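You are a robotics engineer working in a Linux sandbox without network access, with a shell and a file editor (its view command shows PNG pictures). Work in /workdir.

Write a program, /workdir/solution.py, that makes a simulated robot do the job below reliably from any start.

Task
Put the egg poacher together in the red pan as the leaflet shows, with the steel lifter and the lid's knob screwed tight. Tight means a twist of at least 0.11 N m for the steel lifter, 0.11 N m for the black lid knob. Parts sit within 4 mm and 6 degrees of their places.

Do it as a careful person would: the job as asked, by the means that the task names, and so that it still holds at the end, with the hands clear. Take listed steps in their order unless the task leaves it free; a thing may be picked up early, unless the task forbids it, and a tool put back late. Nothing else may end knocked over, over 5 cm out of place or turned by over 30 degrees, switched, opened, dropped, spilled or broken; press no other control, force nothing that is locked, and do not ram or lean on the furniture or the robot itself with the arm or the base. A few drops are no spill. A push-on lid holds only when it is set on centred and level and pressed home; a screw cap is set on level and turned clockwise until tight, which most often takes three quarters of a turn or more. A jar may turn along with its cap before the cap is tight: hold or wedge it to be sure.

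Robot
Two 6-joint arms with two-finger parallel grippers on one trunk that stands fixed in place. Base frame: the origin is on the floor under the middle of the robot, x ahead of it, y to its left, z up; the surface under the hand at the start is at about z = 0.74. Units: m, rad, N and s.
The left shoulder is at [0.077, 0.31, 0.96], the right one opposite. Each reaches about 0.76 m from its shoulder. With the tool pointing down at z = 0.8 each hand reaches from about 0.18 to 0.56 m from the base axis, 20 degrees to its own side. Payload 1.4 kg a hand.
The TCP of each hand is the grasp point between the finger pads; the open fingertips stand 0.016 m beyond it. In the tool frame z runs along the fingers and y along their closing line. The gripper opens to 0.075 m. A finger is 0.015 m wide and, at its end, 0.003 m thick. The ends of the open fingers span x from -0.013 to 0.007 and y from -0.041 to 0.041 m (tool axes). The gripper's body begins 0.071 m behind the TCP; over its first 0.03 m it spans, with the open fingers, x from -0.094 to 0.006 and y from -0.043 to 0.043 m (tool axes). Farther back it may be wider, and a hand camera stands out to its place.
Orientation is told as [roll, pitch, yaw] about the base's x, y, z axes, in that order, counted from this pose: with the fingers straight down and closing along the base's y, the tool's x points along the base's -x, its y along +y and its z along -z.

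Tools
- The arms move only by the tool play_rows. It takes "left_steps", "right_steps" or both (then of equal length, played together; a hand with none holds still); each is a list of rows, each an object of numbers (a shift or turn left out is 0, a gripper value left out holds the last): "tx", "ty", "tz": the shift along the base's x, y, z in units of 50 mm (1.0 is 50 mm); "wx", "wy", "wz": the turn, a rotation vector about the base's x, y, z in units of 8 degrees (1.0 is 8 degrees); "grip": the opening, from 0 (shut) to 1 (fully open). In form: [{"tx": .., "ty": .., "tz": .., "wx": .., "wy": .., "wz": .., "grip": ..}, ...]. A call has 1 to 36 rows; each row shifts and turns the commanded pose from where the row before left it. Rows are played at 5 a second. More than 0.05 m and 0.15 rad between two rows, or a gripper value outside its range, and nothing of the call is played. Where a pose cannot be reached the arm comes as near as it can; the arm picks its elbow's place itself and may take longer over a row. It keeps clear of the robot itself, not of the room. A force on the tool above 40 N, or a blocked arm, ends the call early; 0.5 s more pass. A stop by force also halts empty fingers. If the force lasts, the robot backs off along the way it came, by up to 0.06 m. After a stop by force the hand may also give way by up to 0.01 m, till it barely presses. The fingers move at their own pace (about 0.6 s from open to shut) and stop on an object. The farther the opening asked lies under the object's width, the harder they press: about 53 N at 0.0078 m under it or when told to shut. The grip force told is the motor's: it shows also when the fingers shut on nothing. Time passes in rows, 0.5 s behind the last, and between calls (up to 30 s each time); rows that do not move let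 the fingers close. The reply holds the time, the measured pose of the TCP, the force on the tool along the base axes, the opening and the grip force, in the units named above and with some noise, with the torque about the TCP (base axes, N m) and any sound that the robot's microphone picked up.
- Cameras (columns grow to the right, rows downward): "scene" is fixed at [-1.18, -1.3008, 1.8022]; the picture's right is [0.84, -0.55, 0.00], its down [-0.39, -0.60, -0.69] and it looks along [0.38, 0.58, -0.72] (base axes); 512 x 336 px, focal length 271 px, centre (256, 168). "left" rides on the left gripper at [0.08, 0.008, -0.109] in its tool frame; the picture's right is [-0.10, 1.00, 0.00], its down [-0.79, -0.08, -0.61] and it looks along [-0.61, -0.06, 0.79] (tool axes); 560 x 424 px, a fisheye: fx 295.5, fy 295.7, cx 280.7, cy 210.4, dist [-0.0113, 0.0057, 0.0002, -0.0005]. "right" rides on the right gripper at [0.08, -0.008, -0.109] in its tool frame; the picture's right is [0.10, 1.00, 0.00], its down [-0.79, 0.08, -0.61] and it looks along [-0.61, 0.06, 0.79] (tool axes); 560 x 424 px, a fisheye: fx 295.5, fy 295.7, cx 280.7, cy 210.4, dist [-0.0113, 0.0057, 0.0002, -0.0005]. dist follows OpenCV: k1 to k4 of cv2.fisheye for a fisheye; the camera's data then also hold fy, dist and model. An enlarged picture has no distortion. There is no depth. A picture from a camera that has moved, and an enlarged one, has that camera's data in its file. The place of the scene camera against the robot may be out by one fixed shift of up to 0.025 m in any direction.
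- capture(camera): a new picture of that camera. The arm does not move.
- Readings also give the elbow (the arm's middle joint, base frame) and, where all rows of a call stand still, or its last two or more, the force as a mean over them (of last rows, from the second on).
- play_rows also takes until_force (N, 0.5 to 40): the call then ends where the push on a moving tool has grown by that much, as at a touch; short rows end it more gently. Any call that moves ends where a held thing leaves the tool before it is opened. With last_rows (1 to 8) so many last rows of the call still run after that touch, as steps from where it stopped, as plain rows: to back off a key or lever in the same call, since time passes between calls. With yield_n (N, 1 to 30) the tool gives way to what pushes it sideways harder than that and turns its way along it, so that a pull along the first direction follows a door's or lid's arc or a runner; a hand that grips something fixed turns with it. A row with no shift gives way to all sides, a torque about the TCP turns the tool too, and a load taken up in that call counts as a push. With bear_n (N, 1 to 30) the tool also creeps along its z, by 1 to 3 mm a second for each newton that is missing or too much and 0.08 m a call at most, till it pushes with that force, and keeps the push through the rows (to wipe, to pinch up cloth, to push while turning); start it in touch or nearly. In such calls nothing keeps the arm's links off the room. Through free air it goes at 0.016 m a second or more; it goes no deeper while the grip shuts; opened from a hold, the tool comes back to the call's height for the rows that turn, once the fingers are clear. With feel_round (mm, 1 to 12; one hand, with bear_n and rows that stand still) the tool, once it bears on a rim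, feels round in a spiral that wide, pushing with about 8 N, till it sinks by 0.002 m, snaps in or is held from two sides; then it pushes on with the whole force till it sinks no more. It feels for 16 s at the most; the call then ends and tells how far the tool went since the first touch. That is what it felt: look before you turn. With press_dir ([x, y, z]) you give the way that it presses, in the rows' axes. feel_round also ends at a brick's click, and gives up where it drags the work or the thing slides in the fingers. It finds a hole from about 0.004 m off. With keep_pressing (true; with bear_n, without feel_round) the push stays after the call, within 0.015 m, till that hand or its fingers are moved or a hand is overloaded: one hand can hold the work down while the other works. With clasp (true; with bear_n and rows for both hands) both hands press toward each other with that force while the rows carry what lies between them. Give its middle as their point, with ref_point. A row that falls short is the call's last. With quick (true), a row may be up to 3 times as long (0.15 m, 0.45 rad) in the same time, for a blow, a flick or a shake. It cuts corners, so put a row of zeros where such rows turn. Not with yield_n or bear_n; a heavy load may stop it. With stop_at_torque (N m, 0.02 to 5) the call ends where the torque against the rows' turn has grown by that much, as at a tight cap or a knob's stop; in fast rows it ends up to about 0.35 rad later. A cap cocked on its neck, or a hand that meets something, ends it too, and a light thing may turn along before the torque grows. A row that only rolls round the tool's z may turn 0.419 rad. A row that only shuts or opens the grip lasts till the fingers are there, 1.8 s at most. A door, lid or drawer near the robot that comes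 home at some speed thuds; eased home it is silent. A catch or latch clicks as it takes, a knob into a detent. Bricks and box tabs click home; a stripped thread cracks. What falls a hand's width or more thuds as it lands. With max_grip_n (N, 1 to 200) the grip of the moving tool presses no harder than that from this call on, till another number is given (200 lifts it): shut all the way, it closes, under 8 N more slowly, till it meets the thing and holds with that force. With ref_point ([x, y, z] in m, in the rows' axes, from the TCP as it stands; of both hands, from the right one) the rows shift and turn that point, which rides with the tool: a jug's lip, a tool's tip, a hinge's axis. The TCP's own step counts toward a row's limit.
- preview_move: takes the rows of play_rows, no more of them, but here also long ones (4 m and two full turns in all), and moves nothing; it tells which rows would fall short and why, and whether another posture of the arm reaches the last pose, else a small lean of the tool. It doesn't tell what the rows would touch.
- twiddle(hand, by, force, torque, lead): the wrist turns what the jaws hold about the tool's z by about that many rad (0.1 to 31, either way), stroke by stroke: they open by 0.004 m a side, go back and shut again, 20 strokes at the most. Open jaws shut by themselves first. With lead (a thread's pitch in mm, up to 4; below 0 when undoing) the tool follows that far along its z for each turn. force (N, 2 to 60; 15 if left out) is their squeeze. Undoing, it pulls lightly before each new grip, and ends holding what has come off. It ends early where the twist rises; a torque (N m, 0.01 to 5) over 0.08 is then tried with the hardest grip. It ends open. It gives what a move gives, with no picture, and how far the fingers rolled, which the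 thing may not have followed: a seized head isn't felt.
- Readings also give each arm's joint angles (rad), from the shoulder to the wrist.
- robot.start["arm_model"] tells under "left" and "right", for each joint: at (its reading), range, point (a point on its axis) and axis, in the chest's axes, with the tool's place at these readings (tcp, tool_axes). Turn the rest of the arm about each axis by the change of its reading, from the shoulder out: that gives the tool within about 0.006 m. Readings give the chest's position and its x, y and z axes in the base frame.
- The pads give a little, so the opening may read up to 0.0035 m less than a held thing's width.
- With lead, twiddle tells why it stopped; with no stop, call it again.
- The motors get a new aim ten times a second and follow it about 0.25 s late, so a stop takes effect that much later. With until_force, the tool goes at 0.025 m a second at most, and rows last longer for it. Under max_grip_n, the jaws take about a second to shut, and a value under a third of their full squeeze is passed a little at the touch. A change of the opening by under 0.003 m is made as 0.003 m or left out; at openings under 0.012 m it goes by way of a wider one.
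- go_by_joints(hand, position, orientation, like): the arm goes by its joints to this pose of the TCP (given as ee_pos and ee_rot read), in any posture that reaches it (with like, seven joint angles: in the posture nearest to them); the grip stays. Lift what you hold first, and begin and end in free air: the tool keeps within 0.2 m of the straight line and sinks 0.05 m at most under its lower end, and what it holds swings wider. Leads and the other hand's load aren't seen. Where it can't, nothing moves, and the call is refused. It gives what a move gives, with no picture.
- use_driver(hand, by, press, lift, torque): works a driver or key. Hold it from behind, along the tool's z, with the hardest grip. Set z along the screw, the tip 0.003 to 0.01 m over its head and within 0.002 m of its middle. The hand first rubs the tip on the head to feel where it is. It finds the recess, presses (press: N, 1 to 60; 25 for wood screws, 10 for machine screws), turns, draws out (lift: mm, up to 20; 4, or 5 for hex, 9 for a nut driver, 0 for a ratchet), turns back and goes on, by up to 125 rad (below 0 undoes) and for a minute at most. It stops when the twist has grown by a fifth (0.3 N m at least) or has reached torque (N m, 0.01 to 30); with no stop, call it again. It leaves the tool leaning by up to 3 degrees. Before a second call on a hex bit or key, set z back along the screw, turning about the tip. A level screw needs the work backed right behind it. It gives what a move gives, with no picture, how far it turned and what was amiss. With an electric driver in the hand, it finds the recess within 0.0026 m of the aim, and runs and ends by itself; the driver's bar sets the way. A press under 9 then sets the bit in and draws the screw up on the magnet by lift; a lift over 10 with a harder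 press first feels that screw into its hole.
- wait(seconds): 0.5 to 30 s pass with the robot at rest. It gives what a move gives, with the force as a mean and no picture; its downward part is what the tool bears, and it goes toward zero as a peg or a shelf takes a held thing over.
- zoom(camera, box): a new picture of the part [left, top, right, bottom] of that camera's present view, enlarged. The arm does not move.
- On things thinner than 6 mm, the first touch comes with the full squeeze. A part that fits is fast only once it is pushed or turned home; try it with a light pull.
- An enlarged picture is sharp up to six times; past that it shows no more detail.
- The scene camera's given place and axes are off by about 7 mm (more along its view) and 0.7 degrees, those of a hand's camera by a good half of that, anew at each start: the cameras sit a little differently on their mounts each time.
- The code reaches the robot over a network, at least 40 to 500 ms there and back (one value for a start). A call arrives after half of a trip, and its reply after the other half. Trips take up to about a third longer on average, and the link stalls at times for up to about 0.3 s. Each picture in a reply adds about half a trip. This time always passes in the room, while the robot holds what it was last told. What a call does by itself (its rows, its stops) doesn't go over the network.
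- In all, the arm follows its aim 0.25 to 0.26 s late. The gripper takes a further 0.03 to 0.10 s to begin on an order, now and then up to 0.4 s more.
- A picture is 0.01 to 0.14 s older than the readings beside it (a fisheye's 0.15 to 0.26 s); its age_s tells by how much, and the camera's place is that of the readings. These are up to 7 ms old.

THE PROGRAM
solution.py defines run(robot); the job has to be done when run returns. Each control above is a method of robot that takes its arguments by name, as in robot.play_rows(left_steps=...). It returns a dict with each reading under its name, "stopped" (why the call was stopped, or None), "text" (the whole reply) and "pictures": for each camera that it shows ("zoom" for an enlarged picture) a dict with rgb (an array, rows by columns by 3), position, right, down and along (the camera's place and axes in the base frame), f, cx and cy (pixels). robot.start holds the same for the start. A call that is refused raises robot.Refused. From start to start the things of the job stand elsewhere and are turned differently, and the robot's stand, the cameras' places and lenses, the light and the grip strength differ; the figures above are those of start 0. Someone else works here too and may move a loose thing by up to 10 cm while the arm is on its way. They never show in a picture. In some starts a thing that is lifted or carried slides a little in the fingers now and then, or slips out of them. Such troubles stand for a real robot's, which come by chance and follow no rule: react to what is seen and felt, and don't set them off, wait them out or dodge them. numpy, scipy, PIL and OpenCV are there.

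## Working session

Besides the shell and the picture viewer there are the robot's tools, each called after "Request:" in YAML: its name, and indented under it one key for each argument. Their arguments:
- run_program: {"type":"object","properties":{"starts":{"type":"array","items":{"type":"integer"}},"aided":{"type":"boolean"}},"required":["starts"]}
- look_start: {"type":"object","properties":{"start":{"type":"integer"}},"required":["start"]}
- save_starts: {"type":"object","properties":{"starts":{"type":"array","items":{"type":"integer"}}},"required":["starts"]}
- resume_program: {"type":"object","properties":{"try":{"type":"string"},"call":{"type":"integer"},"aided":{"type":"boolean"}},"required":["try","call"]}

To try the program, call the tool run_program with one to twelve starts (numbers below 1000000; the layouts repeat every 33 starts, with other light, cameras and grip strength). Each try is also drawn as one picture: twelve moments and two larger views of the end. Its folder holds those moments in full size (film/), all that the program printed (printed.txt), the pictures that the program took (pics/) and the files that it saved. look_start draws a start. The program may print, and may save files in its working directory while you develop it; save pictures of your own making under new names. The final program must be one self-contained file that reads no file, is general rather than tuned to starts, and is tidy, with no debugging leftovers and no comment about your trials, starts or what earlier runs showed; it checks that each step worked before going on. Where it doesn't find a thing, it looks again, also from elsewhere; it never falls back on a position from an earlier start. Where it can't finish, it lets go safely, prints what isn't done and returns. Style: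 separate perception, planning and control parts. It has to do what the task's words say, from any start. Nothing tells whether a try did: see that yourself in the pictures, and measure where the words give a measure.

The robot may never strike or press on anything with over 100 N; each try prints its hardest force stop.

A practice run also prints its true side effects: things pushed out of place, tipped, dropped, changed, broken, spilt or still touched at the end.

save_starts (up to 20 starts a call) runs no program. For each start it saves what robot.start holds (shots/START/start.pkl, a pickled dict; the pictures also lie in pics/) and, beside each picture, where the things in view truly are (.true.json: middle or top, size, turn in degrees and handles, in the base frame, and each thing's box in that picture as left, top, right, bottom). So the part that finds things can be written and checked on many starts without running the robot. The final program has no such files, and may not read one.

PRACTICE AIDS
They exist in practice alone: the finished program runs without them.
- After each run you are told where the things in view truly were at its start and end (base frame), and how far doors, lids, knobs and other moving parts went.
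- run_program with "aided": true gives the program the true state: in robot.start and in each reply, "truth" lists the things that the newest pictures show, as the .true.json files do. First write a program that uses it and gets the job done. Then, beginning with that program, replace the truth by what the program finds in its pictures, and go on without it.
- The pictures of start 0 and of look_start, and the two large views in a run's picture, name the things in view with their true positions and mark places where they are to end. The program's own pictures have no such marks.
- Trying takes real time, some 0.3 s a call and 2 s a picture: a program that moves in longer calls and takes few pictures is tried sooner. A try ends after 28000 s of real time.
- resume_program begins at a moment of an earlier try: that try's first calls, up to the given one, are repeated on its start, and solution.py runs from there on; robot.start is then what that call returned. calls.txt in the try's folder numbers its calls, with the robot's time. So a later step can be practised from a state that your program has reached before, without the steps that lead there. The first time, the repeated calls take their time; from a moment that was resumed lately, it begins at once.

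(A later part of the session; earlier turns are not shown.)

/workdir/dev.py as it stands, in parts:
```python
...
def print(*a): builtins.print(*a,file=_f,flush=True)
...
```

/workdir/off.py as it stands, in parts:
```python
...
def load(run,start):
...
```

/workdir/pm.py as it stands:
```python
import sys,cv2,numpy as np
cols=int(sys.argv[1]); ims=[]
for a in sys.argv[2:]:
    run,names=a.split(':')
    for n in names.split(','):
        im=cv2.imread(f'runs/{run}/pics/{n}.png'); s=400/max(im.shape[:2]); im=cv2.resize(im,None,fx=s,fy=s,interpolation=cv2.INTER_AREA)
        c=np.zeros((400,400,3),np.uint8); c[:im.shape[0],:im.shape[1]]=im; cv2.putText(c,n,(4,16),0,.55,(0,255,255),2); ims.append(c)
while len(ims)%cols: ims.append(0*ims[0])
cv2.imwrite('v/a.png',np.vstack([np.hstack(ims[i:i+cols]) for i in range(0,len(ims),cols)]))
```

View /workdir/v/a181.png

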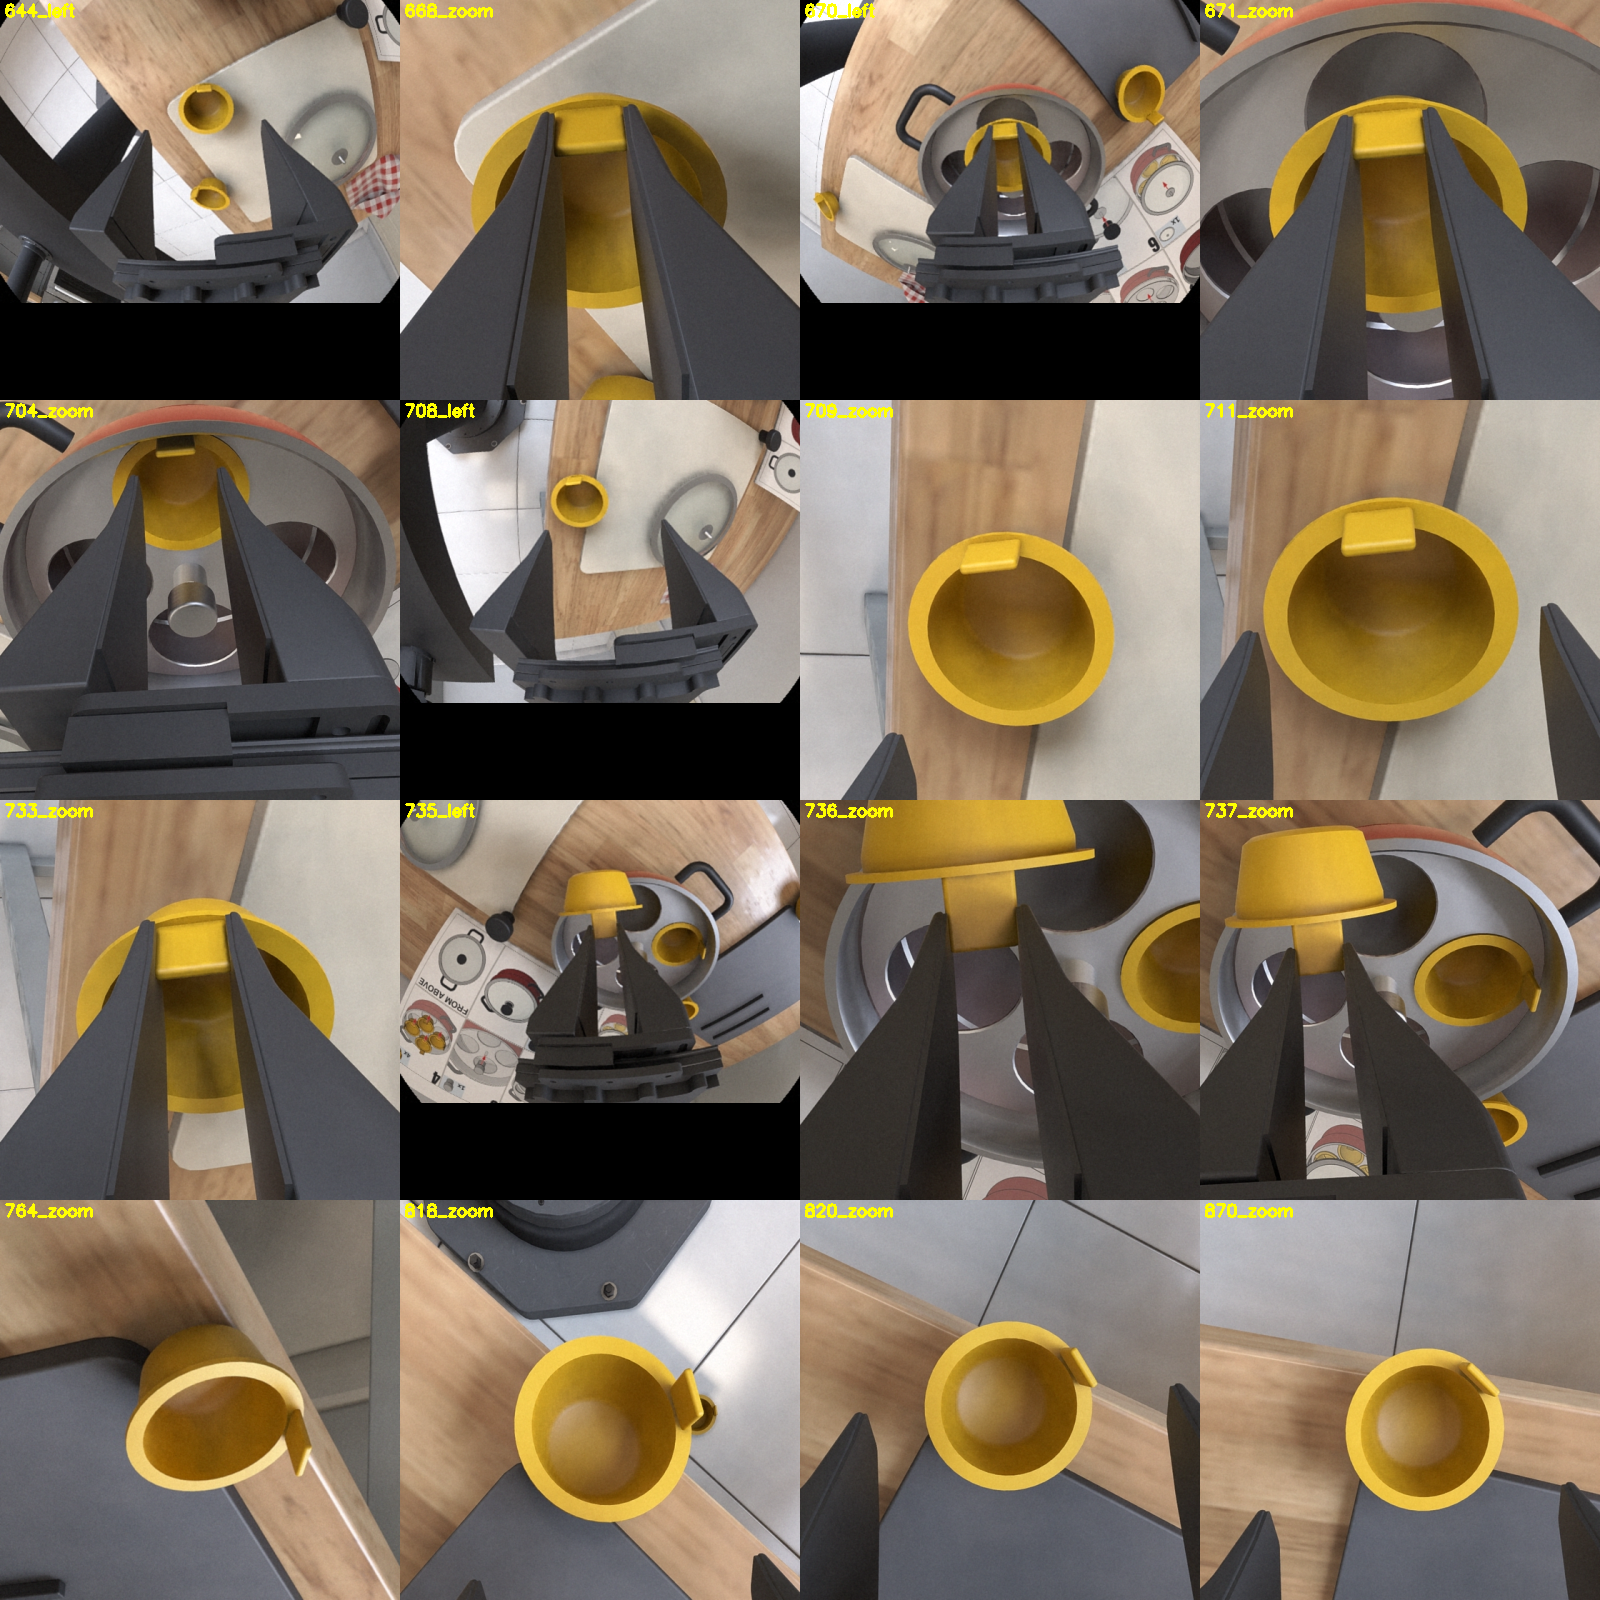

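View /workdir/v/a182.png

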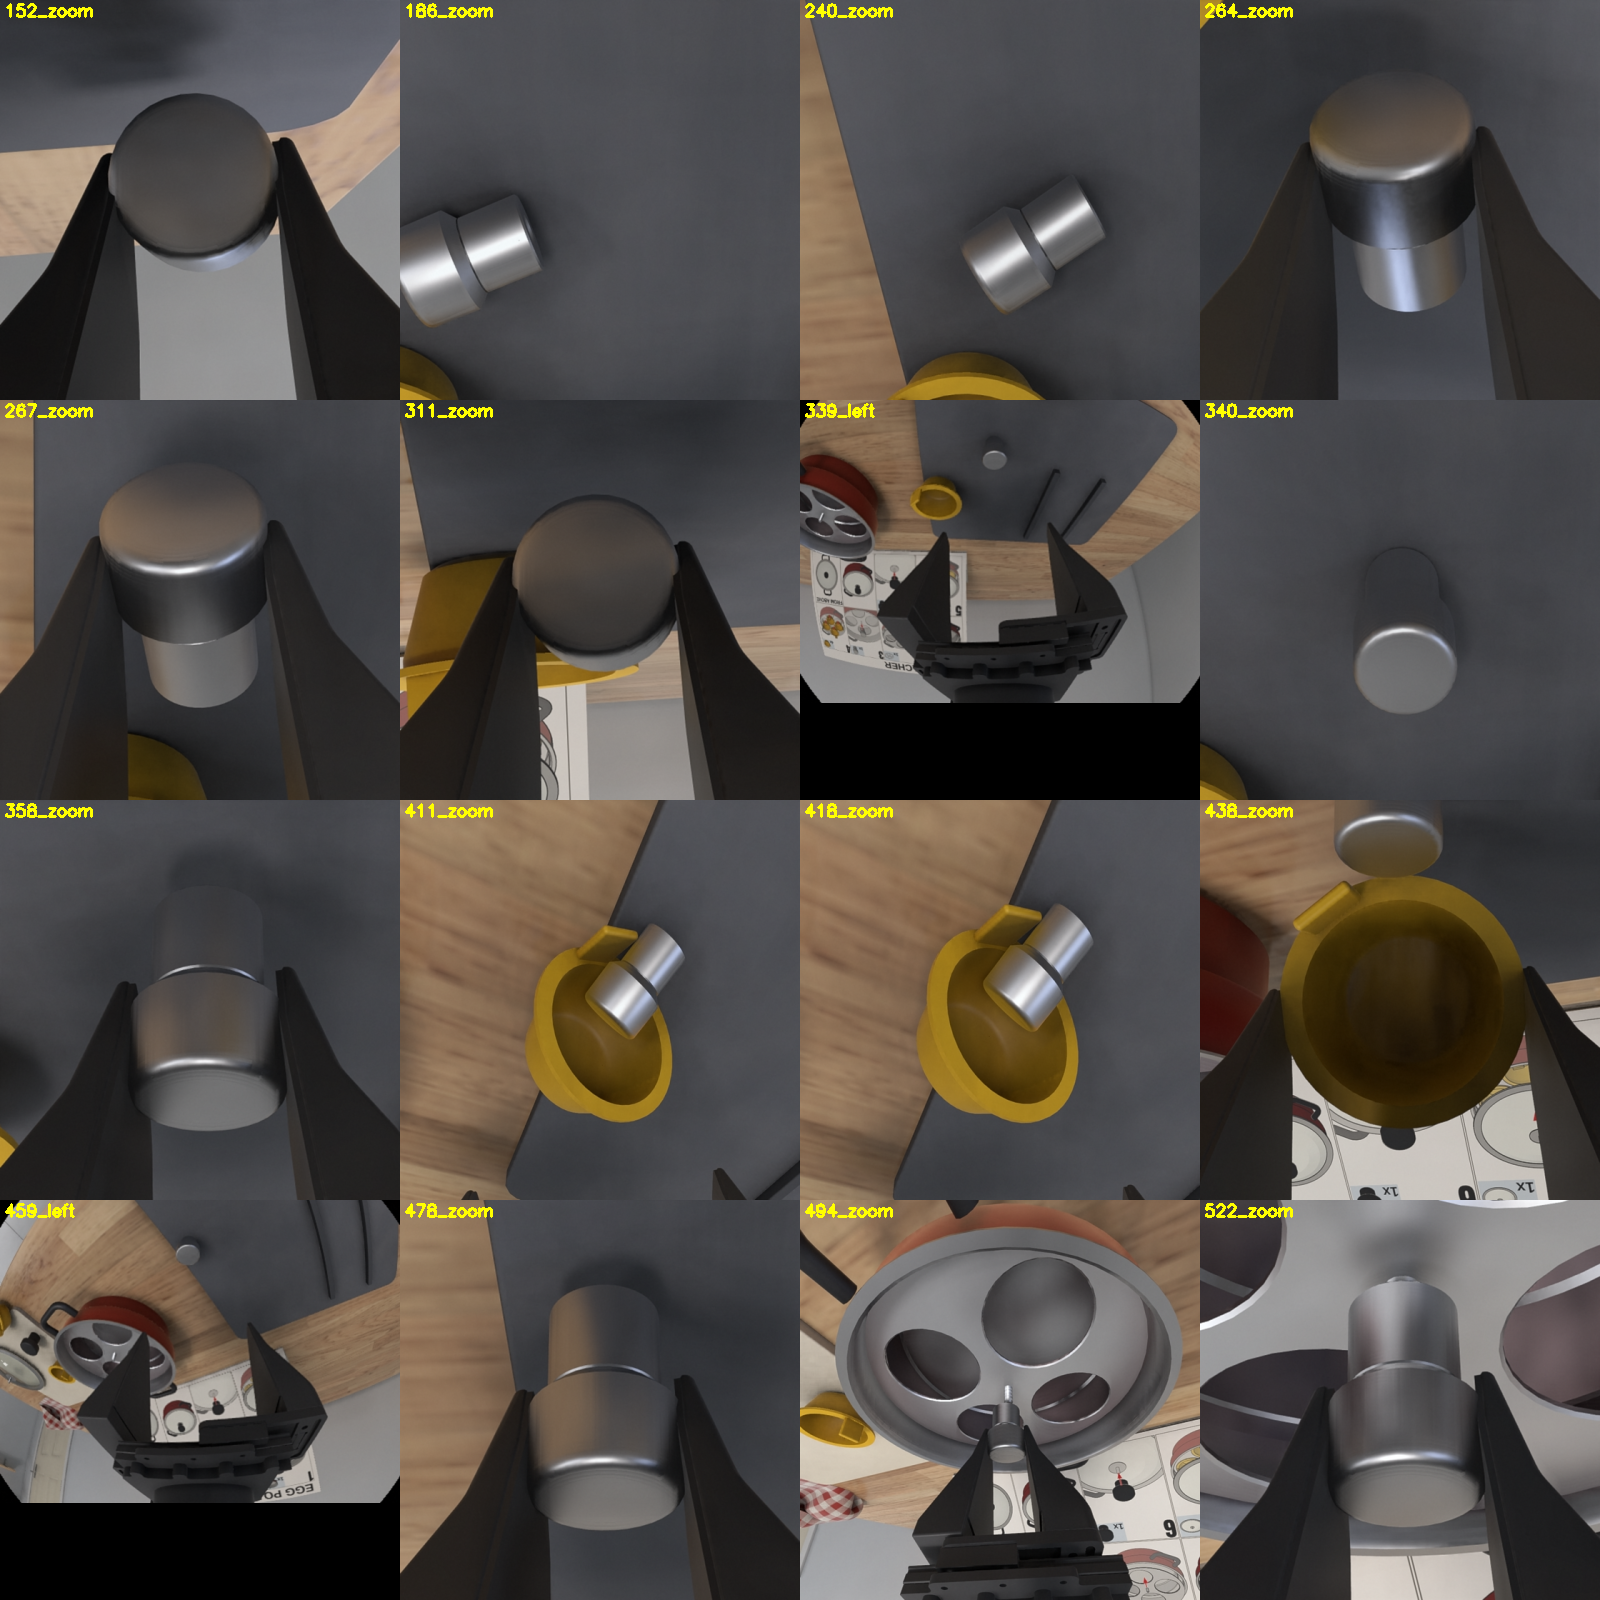

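```bash
cd /workdir; python3 pm.py 4 052_start182:481_left,493_zoom,494_zoom,522_zoom,523_zoom,553_left,554_zoom,555_zoom,611_zoom,619_zoom,621_left,622_zoom,624_zoom,698_zoom,700_zoom,711_zoom; cp v/a.png v/a182.png
python3 - <<'E'
import json
for s,ns in {182:'481_left 482_zoom 483_zoom 493_zoom 494_zoom 522_zoom 523_zoom 553_left 611_zoom 613_zoom 619_zoom 621_left 622_zoom 624_zoom 697_left 700_zoom 711_zoom'}.items():
    for n in ns.split():
        d=json.load(open(f'runs/052_start{s}/pics/{n}.json')); print(s,n,d['position'],d['along'])
E
cat src/b_parts.py src/b_shapes.py | head -250
```

```text
182 481_left [0.4498, 0.1725, 0.9116] [0.7994, -0.367, -0.4759]
182 482_zoom [0.4498, 0.1725, 0.9116] [0.7994, -0.367, -0.4759]
182 483_zoom [0.4498, 0.1725, 0.9116] [0.7994, -0.367, -0.4759]
182 493_zoom [0.4492, 0.17, 0.8964] [0.7953, -0.3731, -0.4779]
182 494_zoom [0.4492, 0.17, 0.8964] [0.7953, -0.3731, -0.4779]
182 522_zoom [0.4496, 0.1706, 0.9048] [0.7904, -0.3654, -0.4917]
182 523_zoom [0.4496, 0.1706, 0.9048] [0.7904, -0.3655, -0.4917]
182 553_left [0.4469, 0.1748, 0.9115] [0.8045, -0.3417, -0.4858]
182 611_zoom [0.2831, 0.3819, 0.9516] [0.5882, 0.0634, -0.8063]
182 613_zoom [0.3672, 0.5475, 0.9288] [0.6381, 0.5265, -0.5617]
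182 619_zoom [0.328, 0.6048, 0.8992] [0.5296, 0.7502, -0.3958]
182 621_left [0.3546, 0.6, 0.9178] [0.3653, 0.8558, -0.3663]
182 622_zoom [0.3547, 0.6, 0.9178] [0.3654, 0.8558, -0.3663]
182 624_zoom [0.2845, 0.6388, 0.8357] [0.8332, 0.5033, -0.2288]
182 697_left [0.3444, 0.5295, 0.9716] [0.643, 0.5165, -0.5655]
182 700_zoom [0.3525, 0.6639, 0.8806] [0.873, -0.331, -0.3582]
182 711_zoom [0.3528, 0.6598, 0.873] [0.8689, -0.3322, -0.3668]
# ---- The hand ------------------------------------------------------------------------

# A finger's sections along the tool's z, in mm: z, its two edges in x, and its thickness.
FINGER = np.array([(16, 7.7, -7.3, 1.8), (-9, 7.7, -24, 6), (-40, 7.7, -46, 18),
                   (-55, 7.7, -92, 25), (-71, 7.7, -94, 25)])


def hand_hulls(opening):
    """Convex bodies that cover what the hand's own camera sees of it, in the tool frame."""
    hulls = [lattice((-94, -40, 9), (-45, 0, 45), (-64, -100)) * MM,
             lattice((-72, -40, -12), (-32, 0, 32), (-90, -170)) * MM]
    for sign, k in itertools.product((1, -1), range(len(FINGER) - 1)):
        corners = [lattice((near, far), (0, thick), (z,)) for z, near, far, thick in FINGER[k:k + 2]]
        hulls.append((np.vstack(corners) * MM + [0, opening / 2, 0]) * [1, sign, 1])
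    return hulls


# ---- Shapes, all given in mm ---------------------------------------------------------

SHARP, ROUND, UNSEEN = 2, 1, 0  # how a corner of a profile shows in a picture


def spaced(a, b, spacing):
    """Evenly spaced points between a and b."""
    count = max(1, round(length(b - a) / spacing))
    return a + (np.arange(count)[:, None] + 0.5) / count * (b - a)


class Lathe:
    """A solid of revolution about z; its profile of (r, z, kind) runs counterclockwise."""

    def __init__(self, profile, spacing, pose=np.eye(4)):
        self.pose, self.spacing = pose, spacing * MM
        self.corners, self.kinds = np.array(profile)[:, :2] * MM, np.array(profile)[:, 2]
        self.normals = unit(np.diff(self.corners, axis=0))[:, ::-1] * [1, -1]
        self.levels = (self.normals * self.corners[1:]).sum(1)
        rings = [(k, a) for k, (r, _) in enumerate(self.corners) if self.kinds[k] != UNSEEN
                 for a in around(int(max(12, 2 * np.pi * r / self.spacing)))]
        self.ring, self.ring_angle = np.array([k for k, _ in rings], int), np.array([a for _, a in rings])

    def edges(self, eye):
        """The creases and the silhouette for an eye: points and the directions of the edges there."""
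        outward = circle(self.ring_angle)
        rings = outward * self.corners[self.ring, :1] + Z * self.corners[self.ring, 1:]
        facing = np.c_[outward @ eye, np.full(len(outward), eye[2])] @ self.normals.T > self.levels
        faces = np.clip([self.ring - 1, self.ring], 0, len(self.levels) - 1)
        before, after = facing[np.arange(len(facing)), faces]
        shown = (before != after) | (self.kinds[self.ring] == SHARP) & before
        points, tangents = [rings[shown]], [np.cross(Z, outward[shown])]
        for k, (normal, level) in enumerate(zip(self.normals, self.levels)):
            reach = normal[0] * length(eye[:2])
            if reach > abs(level - normal[1] * eye[2]) and length(self.corners[k + 1] - self.corners[k]) > 2 * MM:
                for side in circle(heading(eye) + np.array([-1, 1]) * np.arccos((level - normal[1] * eye[2]) / reach)):
                    a, b = self.corners[k:k + 2] @ np.array([side, Z])
                    points.append(spaced(a, b, self.spacing))
                    tangents.append(np.tile(unit(b - a), (len(points[-1]), 1)))
        return np.vstack(points), np.vstack(tangents)

    def hides(self, points, eye):
        """Whether the solid stands between each point and the eye."""
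        ray, (across, up) = unit(eye - points), self.normals.T
        rest, slope = self.levels - up * points[:, 2:], up * ray[:, 2:]
        a = across ** 2 * (ray[:, :2] ** 2).sum(1, keepdims=True) - slope ** 2 + 1e-12
        b = across ** 2 * (ray[:, :2] * points[:, :2]).sum(1, keepdims=True) + rest * slope
        c = across ** 2 * (points[:, :2] ** 2).sum(1, keepdims=True) - rest ** 2
        distance = (np.multiply.outer([-1, 1], np.sqrt(np.maximum(b * b - a * c, 0))) - b) / a
        hit = points[:, None] + distance[..., None] * ray[:, None]
        hit = np.stack([length(hit[..., :2]), hit[..., 2]], -1)
        on_face = length(hit - self.corners[1:]) + length(hit - self.corners[:-1]) \
            < length(np.diff(self.corners, axis=0)) + 1e-6
        return (on_face & (distance > 1.5 * MM)).any((0, 2))

    def surface(self, spacing):
        profile = np.vstack([np.r_[[a], spaced(a, b, spacing)] for a, b in zip(self.corners, self.corners[1:])])
        return np.vstack([r * circle(around(int(2 * np.pi * r / spacing) + 3)) + z * Z for r, z in profile])


class Block:
    """A box between two corners; its edges are left out so far from their ends."""

    def __init__(self, low, high, spacing, rounding=0.0, pose=np.eye(4)):
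        self.low, self.high, self.pose = np.array(low) * MM, np.array(high) * MM, pose
        corners = lattice(*zip(self.low, self.high))
        lines = [(a, b, unit(b - a) * rounding * MM) for a, b in itertools.combinations(corners, 2)
                 if (a != b).sum() == 1 and length(b - a) > 2 * rounding * MM]
        points = [spaced(a + inset, b - inset, spacing * MM) for a, b, inset in lines]
        self.points = np.vstack(points)
        self.tangents = np.repeat([unit(b - a) for a, b, _ in lines], [len(p) for p in points], axis=0)

    def edges(self, eye):
        return self.points, self.tangents

    def hides(self, points, eye):
        ray = unit(eye - points) + 1e-9
        bounds = np.array([self.low - points, self.high - points]) / ray
        return bounds.max(0).min(1) > np.maximum(bounds.min(0).max(1), 0) + 0.5 * MM

    def surface(self, spacing):
        axes = [np.linspace(a, b, int((b - a) / spacing) + 2) for a, b in zip(self.low, self.high)]
        return np.vstack([lattice(*[axis[[0, -1]] if i == k else axis for i, axis in enumerate(axes)])
                          for k in range(3)])


class Sheet:
    """A thin disc at a height, with round holes."""

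    def __init__(self, radius, height, holes, hole_radius):
        self.radius, self.height, self.hole_radius = radius * MM, height * MM, hole_radius * MM
        self.holes, self.pose = holes, np.eye(4)

    def _covers(self, points):
        return (length(points[:, :2]) < self.radius) \
            & (length((points[:, None] - self.holes)[..., :2]).min(1) > self.hole_radius)

    def hides(self, points, eye):
        depth = self.height - points[:, 2:]
        return (depth[:, 0] > 1.5 * MM) & self._covers(points + (eye - points) * depth / (eye[2] - points[:, 2:]))

    def surface(self, spacing):
        steps = np.arange(-self.radius, self.radius, spacing)
        points = lattice(steps, steps, [self.height])
        return points[self._covers(points)]


def rod(a, b, radius, spacing):
    a, b = np.array(a) * MM, np.array(b) * MM
    pose = shift(a) @ spin(Z, heading(b - a)) @ spin(Y, np.pi / 2)
    return Lathe([(0, 0, UNSEEN), (radius, 0, UNSEEN), (radius, length(b - a) / MM, UNSEEN)], spacing, pose)


class Shape:
    """A thing's shape as a set of solids. Its origin is the middle of its underside.

    Its marks are the solids that show how it is turned about z. It looks the same after a turn
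    by its period (0 for any turn), and can lie at rest with the given tilts. Its sheets and its
    glass have no edges of their own, and glass hides nothing.
    """

    def __init__(self, name, solids, marks=(), period=0, tilts=(0,), weight=0.0, sheets=(), glass=()):
        self.name, self.solids, self.marks = name, [*solids, *marks], marks
        self.sheets, self.glass, self.weight = sheets, glass, weight
        self.period, self.tilts = period * DEG, np.array(tilts) * DEG
        rough = self.surface(6 * MM)
        self.middle = (rough.max(0) + rough.min(0)) / 2
        self.radius = length(rough - self.middle).max()
        self.large = self.radius > 0.06

    def cloud(self):
        return self.surface(1.4 * MM)

    def sparse(self):
        return self.surface(self.radius / 12)

    def resting(self, spot, turn):
        """The pose with a given turn whose middle is over a spot and whose lowest point is as high as that."""
        centred = turn @ shift(-self.middle)
        return shift(spot - transform(centred, self.sparse)[..., 2:].min(-2) * Z) @ centred

    def centre(self, pose):
        return place_of(pose @ shift(self.middle))

    def surface(self, spacing):
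        solids = (*self.solids, *self.sheets, *self.glass)
        return np.vstack([transform(solid.pose, solid.surface(spacing)) for solid in solids])

    def may_hide(self, pose, centre, radius, eye):
        """Whether the thing comes near the eye's line of sight to a ball."""
        ray, own = centre - eye, self.centre(pose) - eye
        return length(own - np.clip(own @ ray / (ray @ ray), 0, 1) * ray) < self.radius + radius

    def hides(self, pose, points, eye, own=False):
        hidden = np.zeros(len(points), bool)
        for solid in self.solids if own else (*self.solids, *self.sheets):
            local = transform(inverse(pose @ solid.pose), np.r_[points, [eye]])
            hidden |= solid.hides(local[:-1], local[-1])
        return hidden

    def outline(self, pose, eye, marks_only=False):
        """The edges that an eye sees of the thing at a pose: points and directions."""
        points, tangents = [], []
        for solid in self.marks if marks_only else self.solids:
            whole = pose @ solid.pose
            own_points, own_tangents = solid.edges(transform(inverse(whole), eye[None])[0])
            points.append(transform(whole, own_points))
            tangents.append(own_tangents @ whole[:3, :3].T)
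        points, tangents = np.vstack(points), np.vstack(tangents)
        shown = ~self.hides(pose, points, eye, own=True)
        return points[shown], tangents[shown]


def stud(foot, top):
    return Lathe([(3, foot, ROUND), (3, top - 1, ROUND), (2.2, top, ROUND), (0, top, UNSEEN)], 2.5)


def pan_handle(end):
    bars = (((97, 30), (113, 30)), ((122, 19), (122, -19)), ((97, -30), (113, -30)))
    return [rod((end * a[0], a[1], 54.7), (end * b[0], b[1], 54.7), 4.8, 4) for a, b in bars]


LEDGE, RIM, PLATE_TOP, FLANGE, LID_LIP, LID_TOP = np.array([40, 67.5, 1.6, 27, 6.5, 29]) * MM
HOLES = circle(around(4) + np.pi / 4) * 50.1 * MM
CUP_SEATS = shift(HOLES + (PLATE_TOP - FLANGE) * Z) @ spin(Z, heading(HOLES))  # on the plate, with the tabs outward

PAN = Shape("pan", [
    Lathe([(0, 0, UNSEEN), (80.7, 1, ROUND), (82.7, 3, ROUND), (82.7, 36.6, UNSEEN), (92.3, 36.6, ROUND),
           (96, 66.5, SHARP), (95.5, 67.5, UNSEEN), (91.5, 67.5, SHARP), (89.8, 39.5, UNSEEN),
           (80.2, 39.5, SHARP), (80.2, 2.4, UNSEEN), (0, 2.4, UNSEEN)], 9)],
    marks=pan_handle(1) + pan_handle(-1), period=180)
HANDLES = np.array([(122, 0, 59), (-122, 0, 59)]) * MM
PLATE = Shape("cup plate", [
    Lathe([(82, 0, UNSEEN), (88.6, 0, ROUND), (88.6, 1.6, SHARP), (82, 1.6, UNSEEN)], 8), stud(1.6, 16)],
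    marks=[Lathe([(34, 1.6, UNSEEN), (29, 1.6, SHARP), (29, 0, ROUND), (34, 0, UNSEEN)], 6, shift(hole))
           for hole in HOLES],
    period=90, weight=1.5, sheets=[Sheet(82, 1.6, HOLES, 29)])
LIFTER = Shape("steel lifter", [
    Lathe([(0, 3, UNSEEN), (3.2, 3, UNSEEN), (3.2, 0, SHARP), (8.4, 0, SHARP), (9, 0.6, ROUND), (9, 15.5, SHARP),
           (12, 19, SHARP), (12, 32, ROUND), (11.4, 33.4, ROUND), (10, 34, ROUND), (0, 34, UNSEEN)], 2)],
    tilts=(0, 90, 81, 180))
CUP_RIM = [(29, 27, SHARP), (32.5, 27, ROUND), (32.5, 29, SHARP), (26.4, 29, SHARP), (25.9, 27, UNSEEN)]
CUP = Shape("cup", [
    Lathe([(0, 0, UNSEEN), (20.1, 0, SHARP), (22.1, 2, ROUND), *CUP_RIM[:-1], (20, 2, UNSEEN), (0, 2, UNSEEN)], 4)],
    marks=[Block((27.6, -7.8, 29), (30.5, 7.8, 45.6), 1.6, 1.6)], period=360, tilts=(0, 68, 20, 165))
TAB = np.array([29, 0, 38]) * MM
LID = Shape("glass lid", [
    Lathe([(85, 0, UNSEEN), (88, 0, ROUND), (88, 6.5, UNSEEN), (97, 6.5, ROUND), (97, 9.4, SHARP),
           (85.3, 11, SHARP), (85, 0, UNSEEN)], 8),
    Lathe([(0, 27, UNSEEN), (16.1, 27, UNSEEN), (16.1, 29, SHARP), (0, 29, UNSEEN)], 3), stud(29, 43.4)],
    weight=3.3, glass=[Lathe([(85, 11, UNSEEN), (55, 21.5, UNSEEN), (16, 27, UNSEEN)], 8)])
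KNOB = Shape("lid knob", [
    Lathe([(0, 0, UNSEEN), (11.3, 0, ROUND), (11.9, 0.6, ROUND), (11.9, 21.7, UNSEEN), (19.5, 21.7, ROUND),
           (20, 22.2, ROUND), (20, 31.4, ROUND), (19.2, 33.2, ROUND), (17.4, 34, ROUND), (0, 34, UNSEEN)], 2.5)],
    tilts=(0, 90, 70, 180))
SCREWS = (LIFTER, KNOB)
BOARD = Shape("board", [Block((-150, -150, 0), (150, 150, 10), 12, 20)], period=90)
LEAFLET = Shape("leaflet", [Block((0, -210, 0), (1, 210, 300), 12, pose=spin(Y, 30 * DEG))], period=360)
```

View /workdir/v/a182.png

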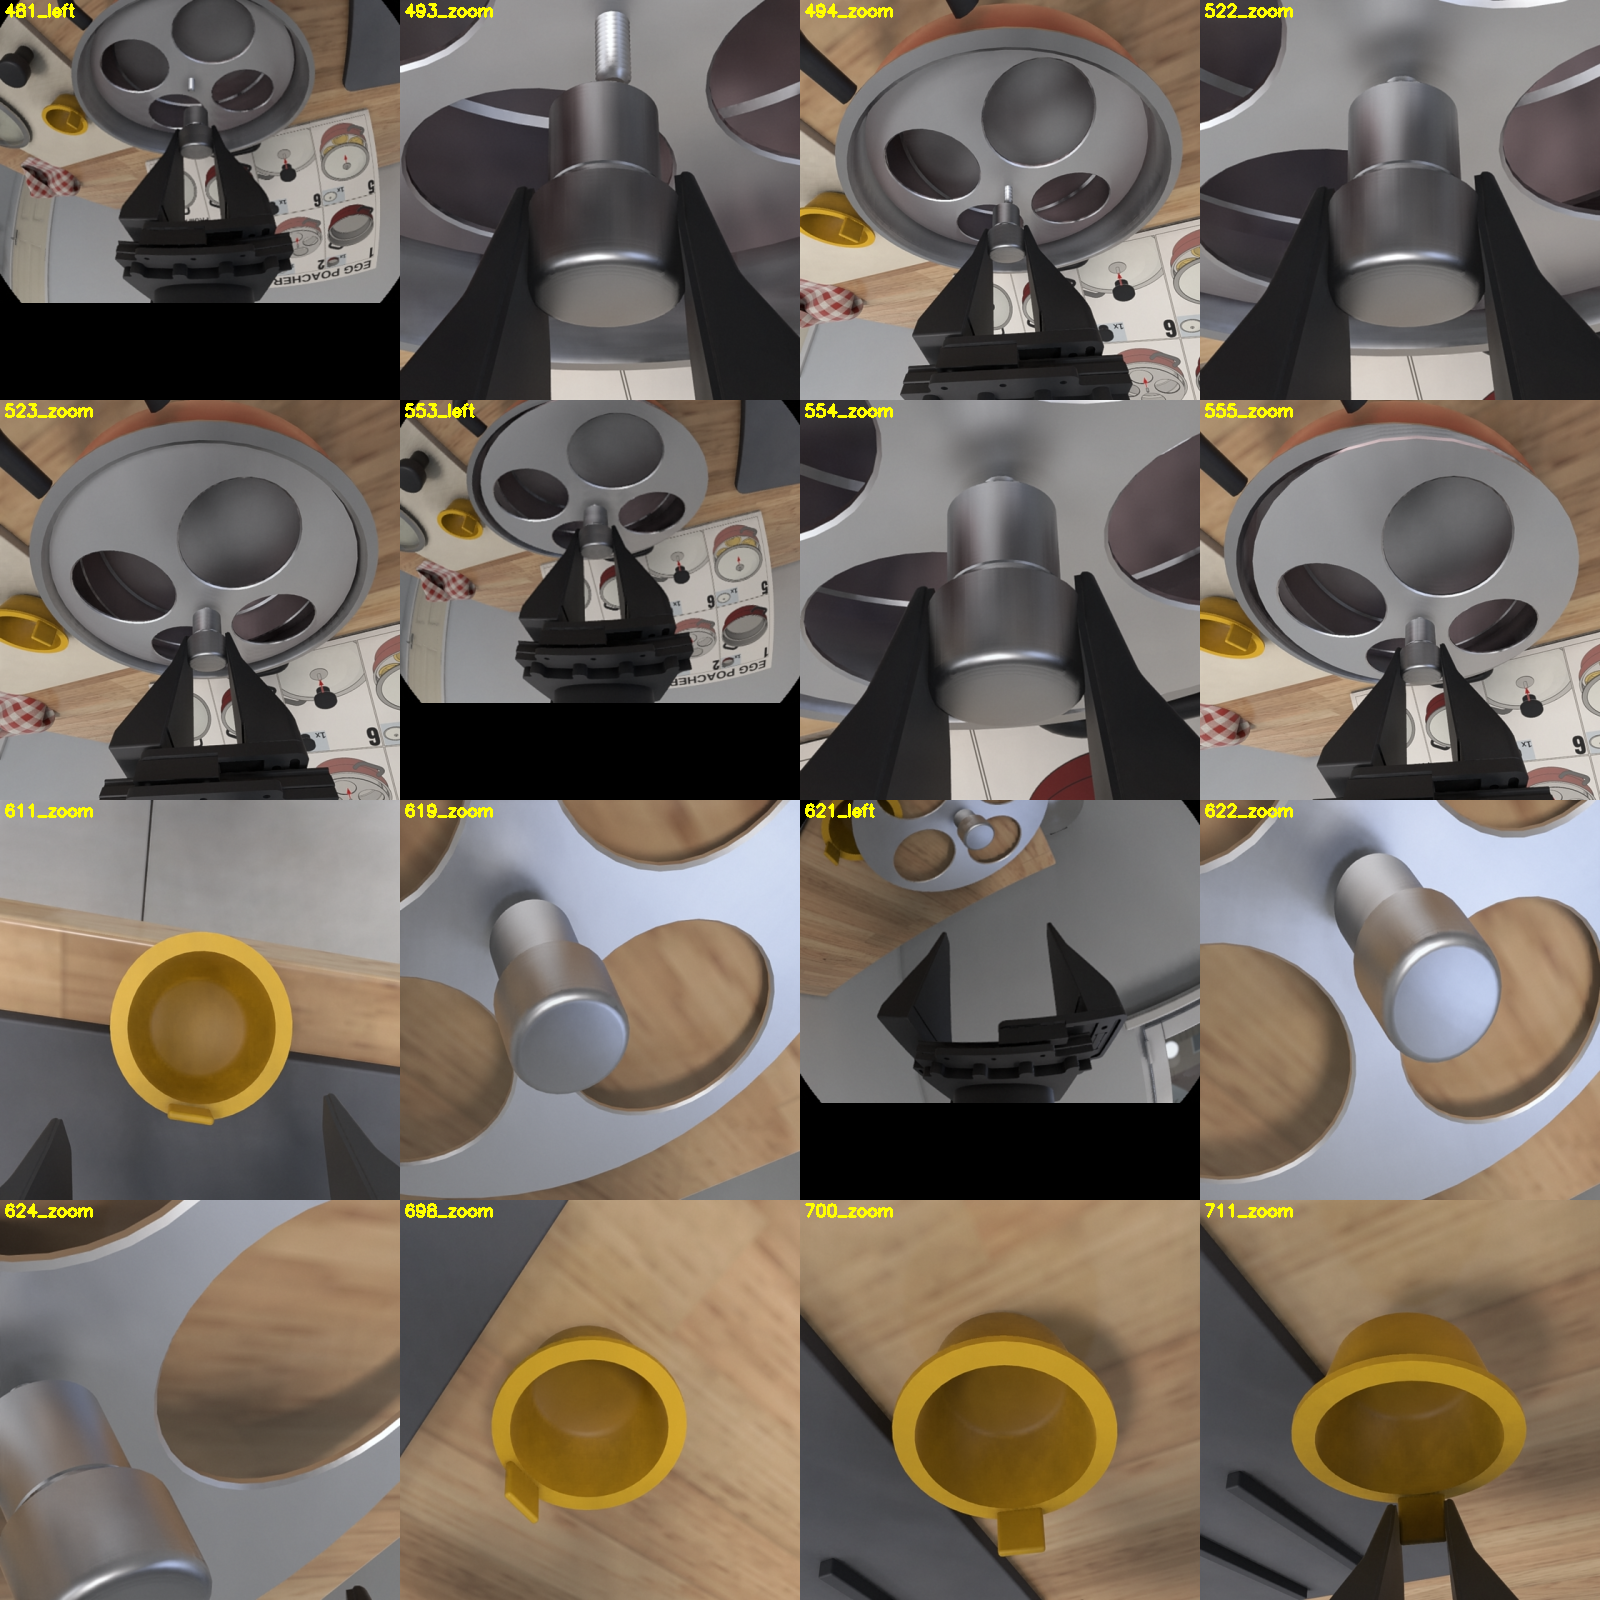

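Request:
save_starts:
  starts: [181,182]

```text
shots/181: start.pkl, pics/000_scene.true.json, pics/000_right.true.json, pics/000_left.true.json
shots/182: start.pkl, pics/000_scene.true.json, pics/000_right.true.json, pics/000_left.true.json
```

```bash
cd /workdir; nproc; free -g | head -2; cat off.py; sed -n 1,135p src/a_geometry.py; cat ed.py; cat sm.sh lg.sh; cp -r src src_old12
```

```text
2
               total        used        free      shared  buff/cache   available
Mem:               3           0           3           0           0           3
from lib import *
import json,glob,os
class R: pass
def load(run,start):
    r=R(); r.start=pickle.load(open(f'shots/{start}/start.pkl','rb')); H={s:Hand(r,s) for s in SIDES}
    names=sorted({os.path.basename(f)[:-5] for f in glob.glob(f'runs/{run}/pics/*.json')},key=lambda n:int(n.split('_')[0]))
    def pic(n):
        p={k:np.array(v) if isinstance(v,list) else v for k,v in json.load(open(f'runs/{run}/pics/{n}.json')).items()}
        p['rgb']=cv2.imread(f'runs/{run}/pics/{n}.png')[...,::-1].copy(); return p
    sv=[n for n in names if not n.startswith('000') and 'zoom' not in n][:20]
    V=[View(pic(n),H[n.split('_')[1]].model,0.075) for n in sv]
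    balance(V[:10]); balance(V[10:])
    models,m=calibrate(V,{s:h.model for s,h in H.items()}); print('misfit',m)
    W=World(); W.map_all(V)
    return W,models,(lambda n,side,opening=0.075:View(pic(n),models[side],opening)),names
def brief(t): return 'None' if t.pose is None else '%s y%.1f t%.0f'%(t.centre.round(4).tolist(),yaw_of(t.pose)/DEG,tilt(t.pose)/DEG)
"""Assembles the egg poacher: plate, lifter, four cups, lid and knob, in the leaflet's order.

The file has four parts: geometry (arms and parts), perception, planning and control,
followed by the job that ties them together. Lengths are in metres and angles in radians,
unless a name or a comment says otherwise. A pose is a 4 x 4 matrix in the base frame; most
functions also take arrays of poses.
"""
import collections
import contextlib
import functools
import itertools
from dataclasses import dataclass, field

import cv2
import numpy as np
from scipy import fft, ndimage, sparse
from scipy.spatial.transform import Rotation


class Mishap(Exception):
    """A step went otherwise than planned."""


# ======================================================================================
# Geometry
# ======================================================================================

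MM = 1e-3
DEG = np.pi / 180
X, Y, Z = np.eye(3)
SIDES = ("left", "right")
TABLE_Z = 0.74


def shift(vectors):
    vectors = np.asarray(vectors, float)
    poses = np.tile(np.eye(4), vectors.shape[:-1] + (1, 1))
    poses[..., :3, 3] = vectors
    return poses


def rotate(vectors):
    """The turns given by rotation vectors."""
    poses = shift(np.zeros(np.shape(vectors)))
    matrices = Rotation.from_rotvec(np.reshape(vectors, (-1, 3))).as_matrix()
    poses[..., :3, :3] = matrices.reshape(poses.shape[:-2] + (3, 3))
    return poses


def spin(axis, angles):
    return rotate(np.multiply.outer(angles, axis))


def raised(pose, heights):
    return shift(np.multiply.outer(heights, Z)) @ pose


def levelled(pose):
    return shift(place_of(pose)) @ spin(Z, yaw_of(pose))


def place_of(pose):
    return pose[..., :3, 3]


def axis_of(pose):
    return pose[..., :3, 2]


def inverse(pose):
    return np.linalg.inv(pose)


def transform(pose, points):
    return points @ np.swapaxes(pose[..., :3, :3], -1, -2) + pose[..., None, :3, 3]


def nudged(pose, step):
    """The pose shifted by step[:3] and turned about its own origin by step[3:]."""
    centre = place_of(pose)
    return shift(centre + step[..., :3]) @ rotate(step[..., 3:]) @ shift(-centre) @ pose


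def difference(pose, reference):
    """The step that takes the reference to the pose."""
    turn = pose[..., :3, :3] @ np.swapaxes(reference[..., :3, :3], -1, -2)
    vectors = Rotation.from_matrix(turn.reshape(-1, 3, 3)).as_rotvec().reshape(turn.shape[:-1])
    return np.concatenate([place_of(pose) - place_of(reference), vectors], -1)


def length(vectors):
    return np.linalg.norm(vectors, axis=-1)


def unit(vectors):
    return vectors / (length(vectors)[..., None] + 1e-12)


def wrap(angle, period=2 * np.pi):
    return (angle + period / 2) % period - period / 2


def heading(vector):
    return np.arctan2(vector[..., 1], vector[..., 0])


def yaw_of(pose):
    return heading(pose[..., :3, 0])


def tilt(pose):
    return np.arccos(np.clip(pose[..., 2, 2], -1, 1))


def apart(a, b):
    """The level distance between two poses."""
    return length(a[..., :2, 3] - b[..., :2, 3])


def around(count):
    return np.arange(count) * 2 * np.pi / count


def circle(angles):
    return np.stack([np.cos(angles), np.sin(angles), np.zeros_like(angles)], -1)


def lattice(*axes):
    """All combinations of the values, one to a row."""
    return np.stack(np.meshgrid(*axes, indexing="ij"), -1).reshape(-1, len(axes)).astype(float)


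# ---- The arms ------------------------------------------------------------------------

TOOL_DOWN = np.diag([-1.0, 1.0, -1.0, 1.0])
def sub(f,a,b,n=1):
    p='/workdir/'+(f if '.' in f else 'src/'+f+'.py'); s=open(p).read()
    assert s.count(a)>=1, (f,a)
    assert n==0 or s.count(a)==n, (f,a,s.count(a))
    open(p,'w').write(s.replace(a,b))
def between(f,a,b,new):
    p='/workdir/'+(f if '.' in f else 'src/'+f+'.py'); s=open(p).read(); i=s.index(a); j=s.index(b,i) if b else len(s)
    open(p,'w').write(s[:i]+new+s[j:])
#!/bin/bash
# sm.sh run... : only what is out of the ordinary
for r in "$@"; do echo "== $r"; ./lg.sh $r | awk '
/STEP/{step=$0; if ($0 !~ / m0 /) print; next}
/Mishap|REACH|WAY OUT|STOPPED|EXC|END|DRAG|LOOSE|TEXT|Not done|LET GO|Error|File /{print; next}
/PICK/{n++; next}
/placing/{p=p substr($2,1,1); next}
/ down /{if ($2>2||$2<-2.5) print; next}
/MISFIT/{s=$0; sub(/.*\[/,"",s); sub(/\]/,"",s); split(s,a," "); if (a[1]^2+a[2]^2>6.5 || a[4]^2+a[5]^2+a[6]^2>8) print; next}
/(fit|held|refind) .* s0\.[0-4]/{if ($0 !~ /refit/) print; next}
END{print "places", p}' | cut -c1-140; done
#!/bin/bash
# lg.sh run [from-step] : compact log
sed -E 's/ true \[[^]]*\]//; s/  +/ /g; s/\[ /[/g' runs/$1/log.txt | awk -v s="$2" 'BEGIN{p=(s=="")} $0~("STEP " s " "){p=1} p' | cut -c1-${3:-170}
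```

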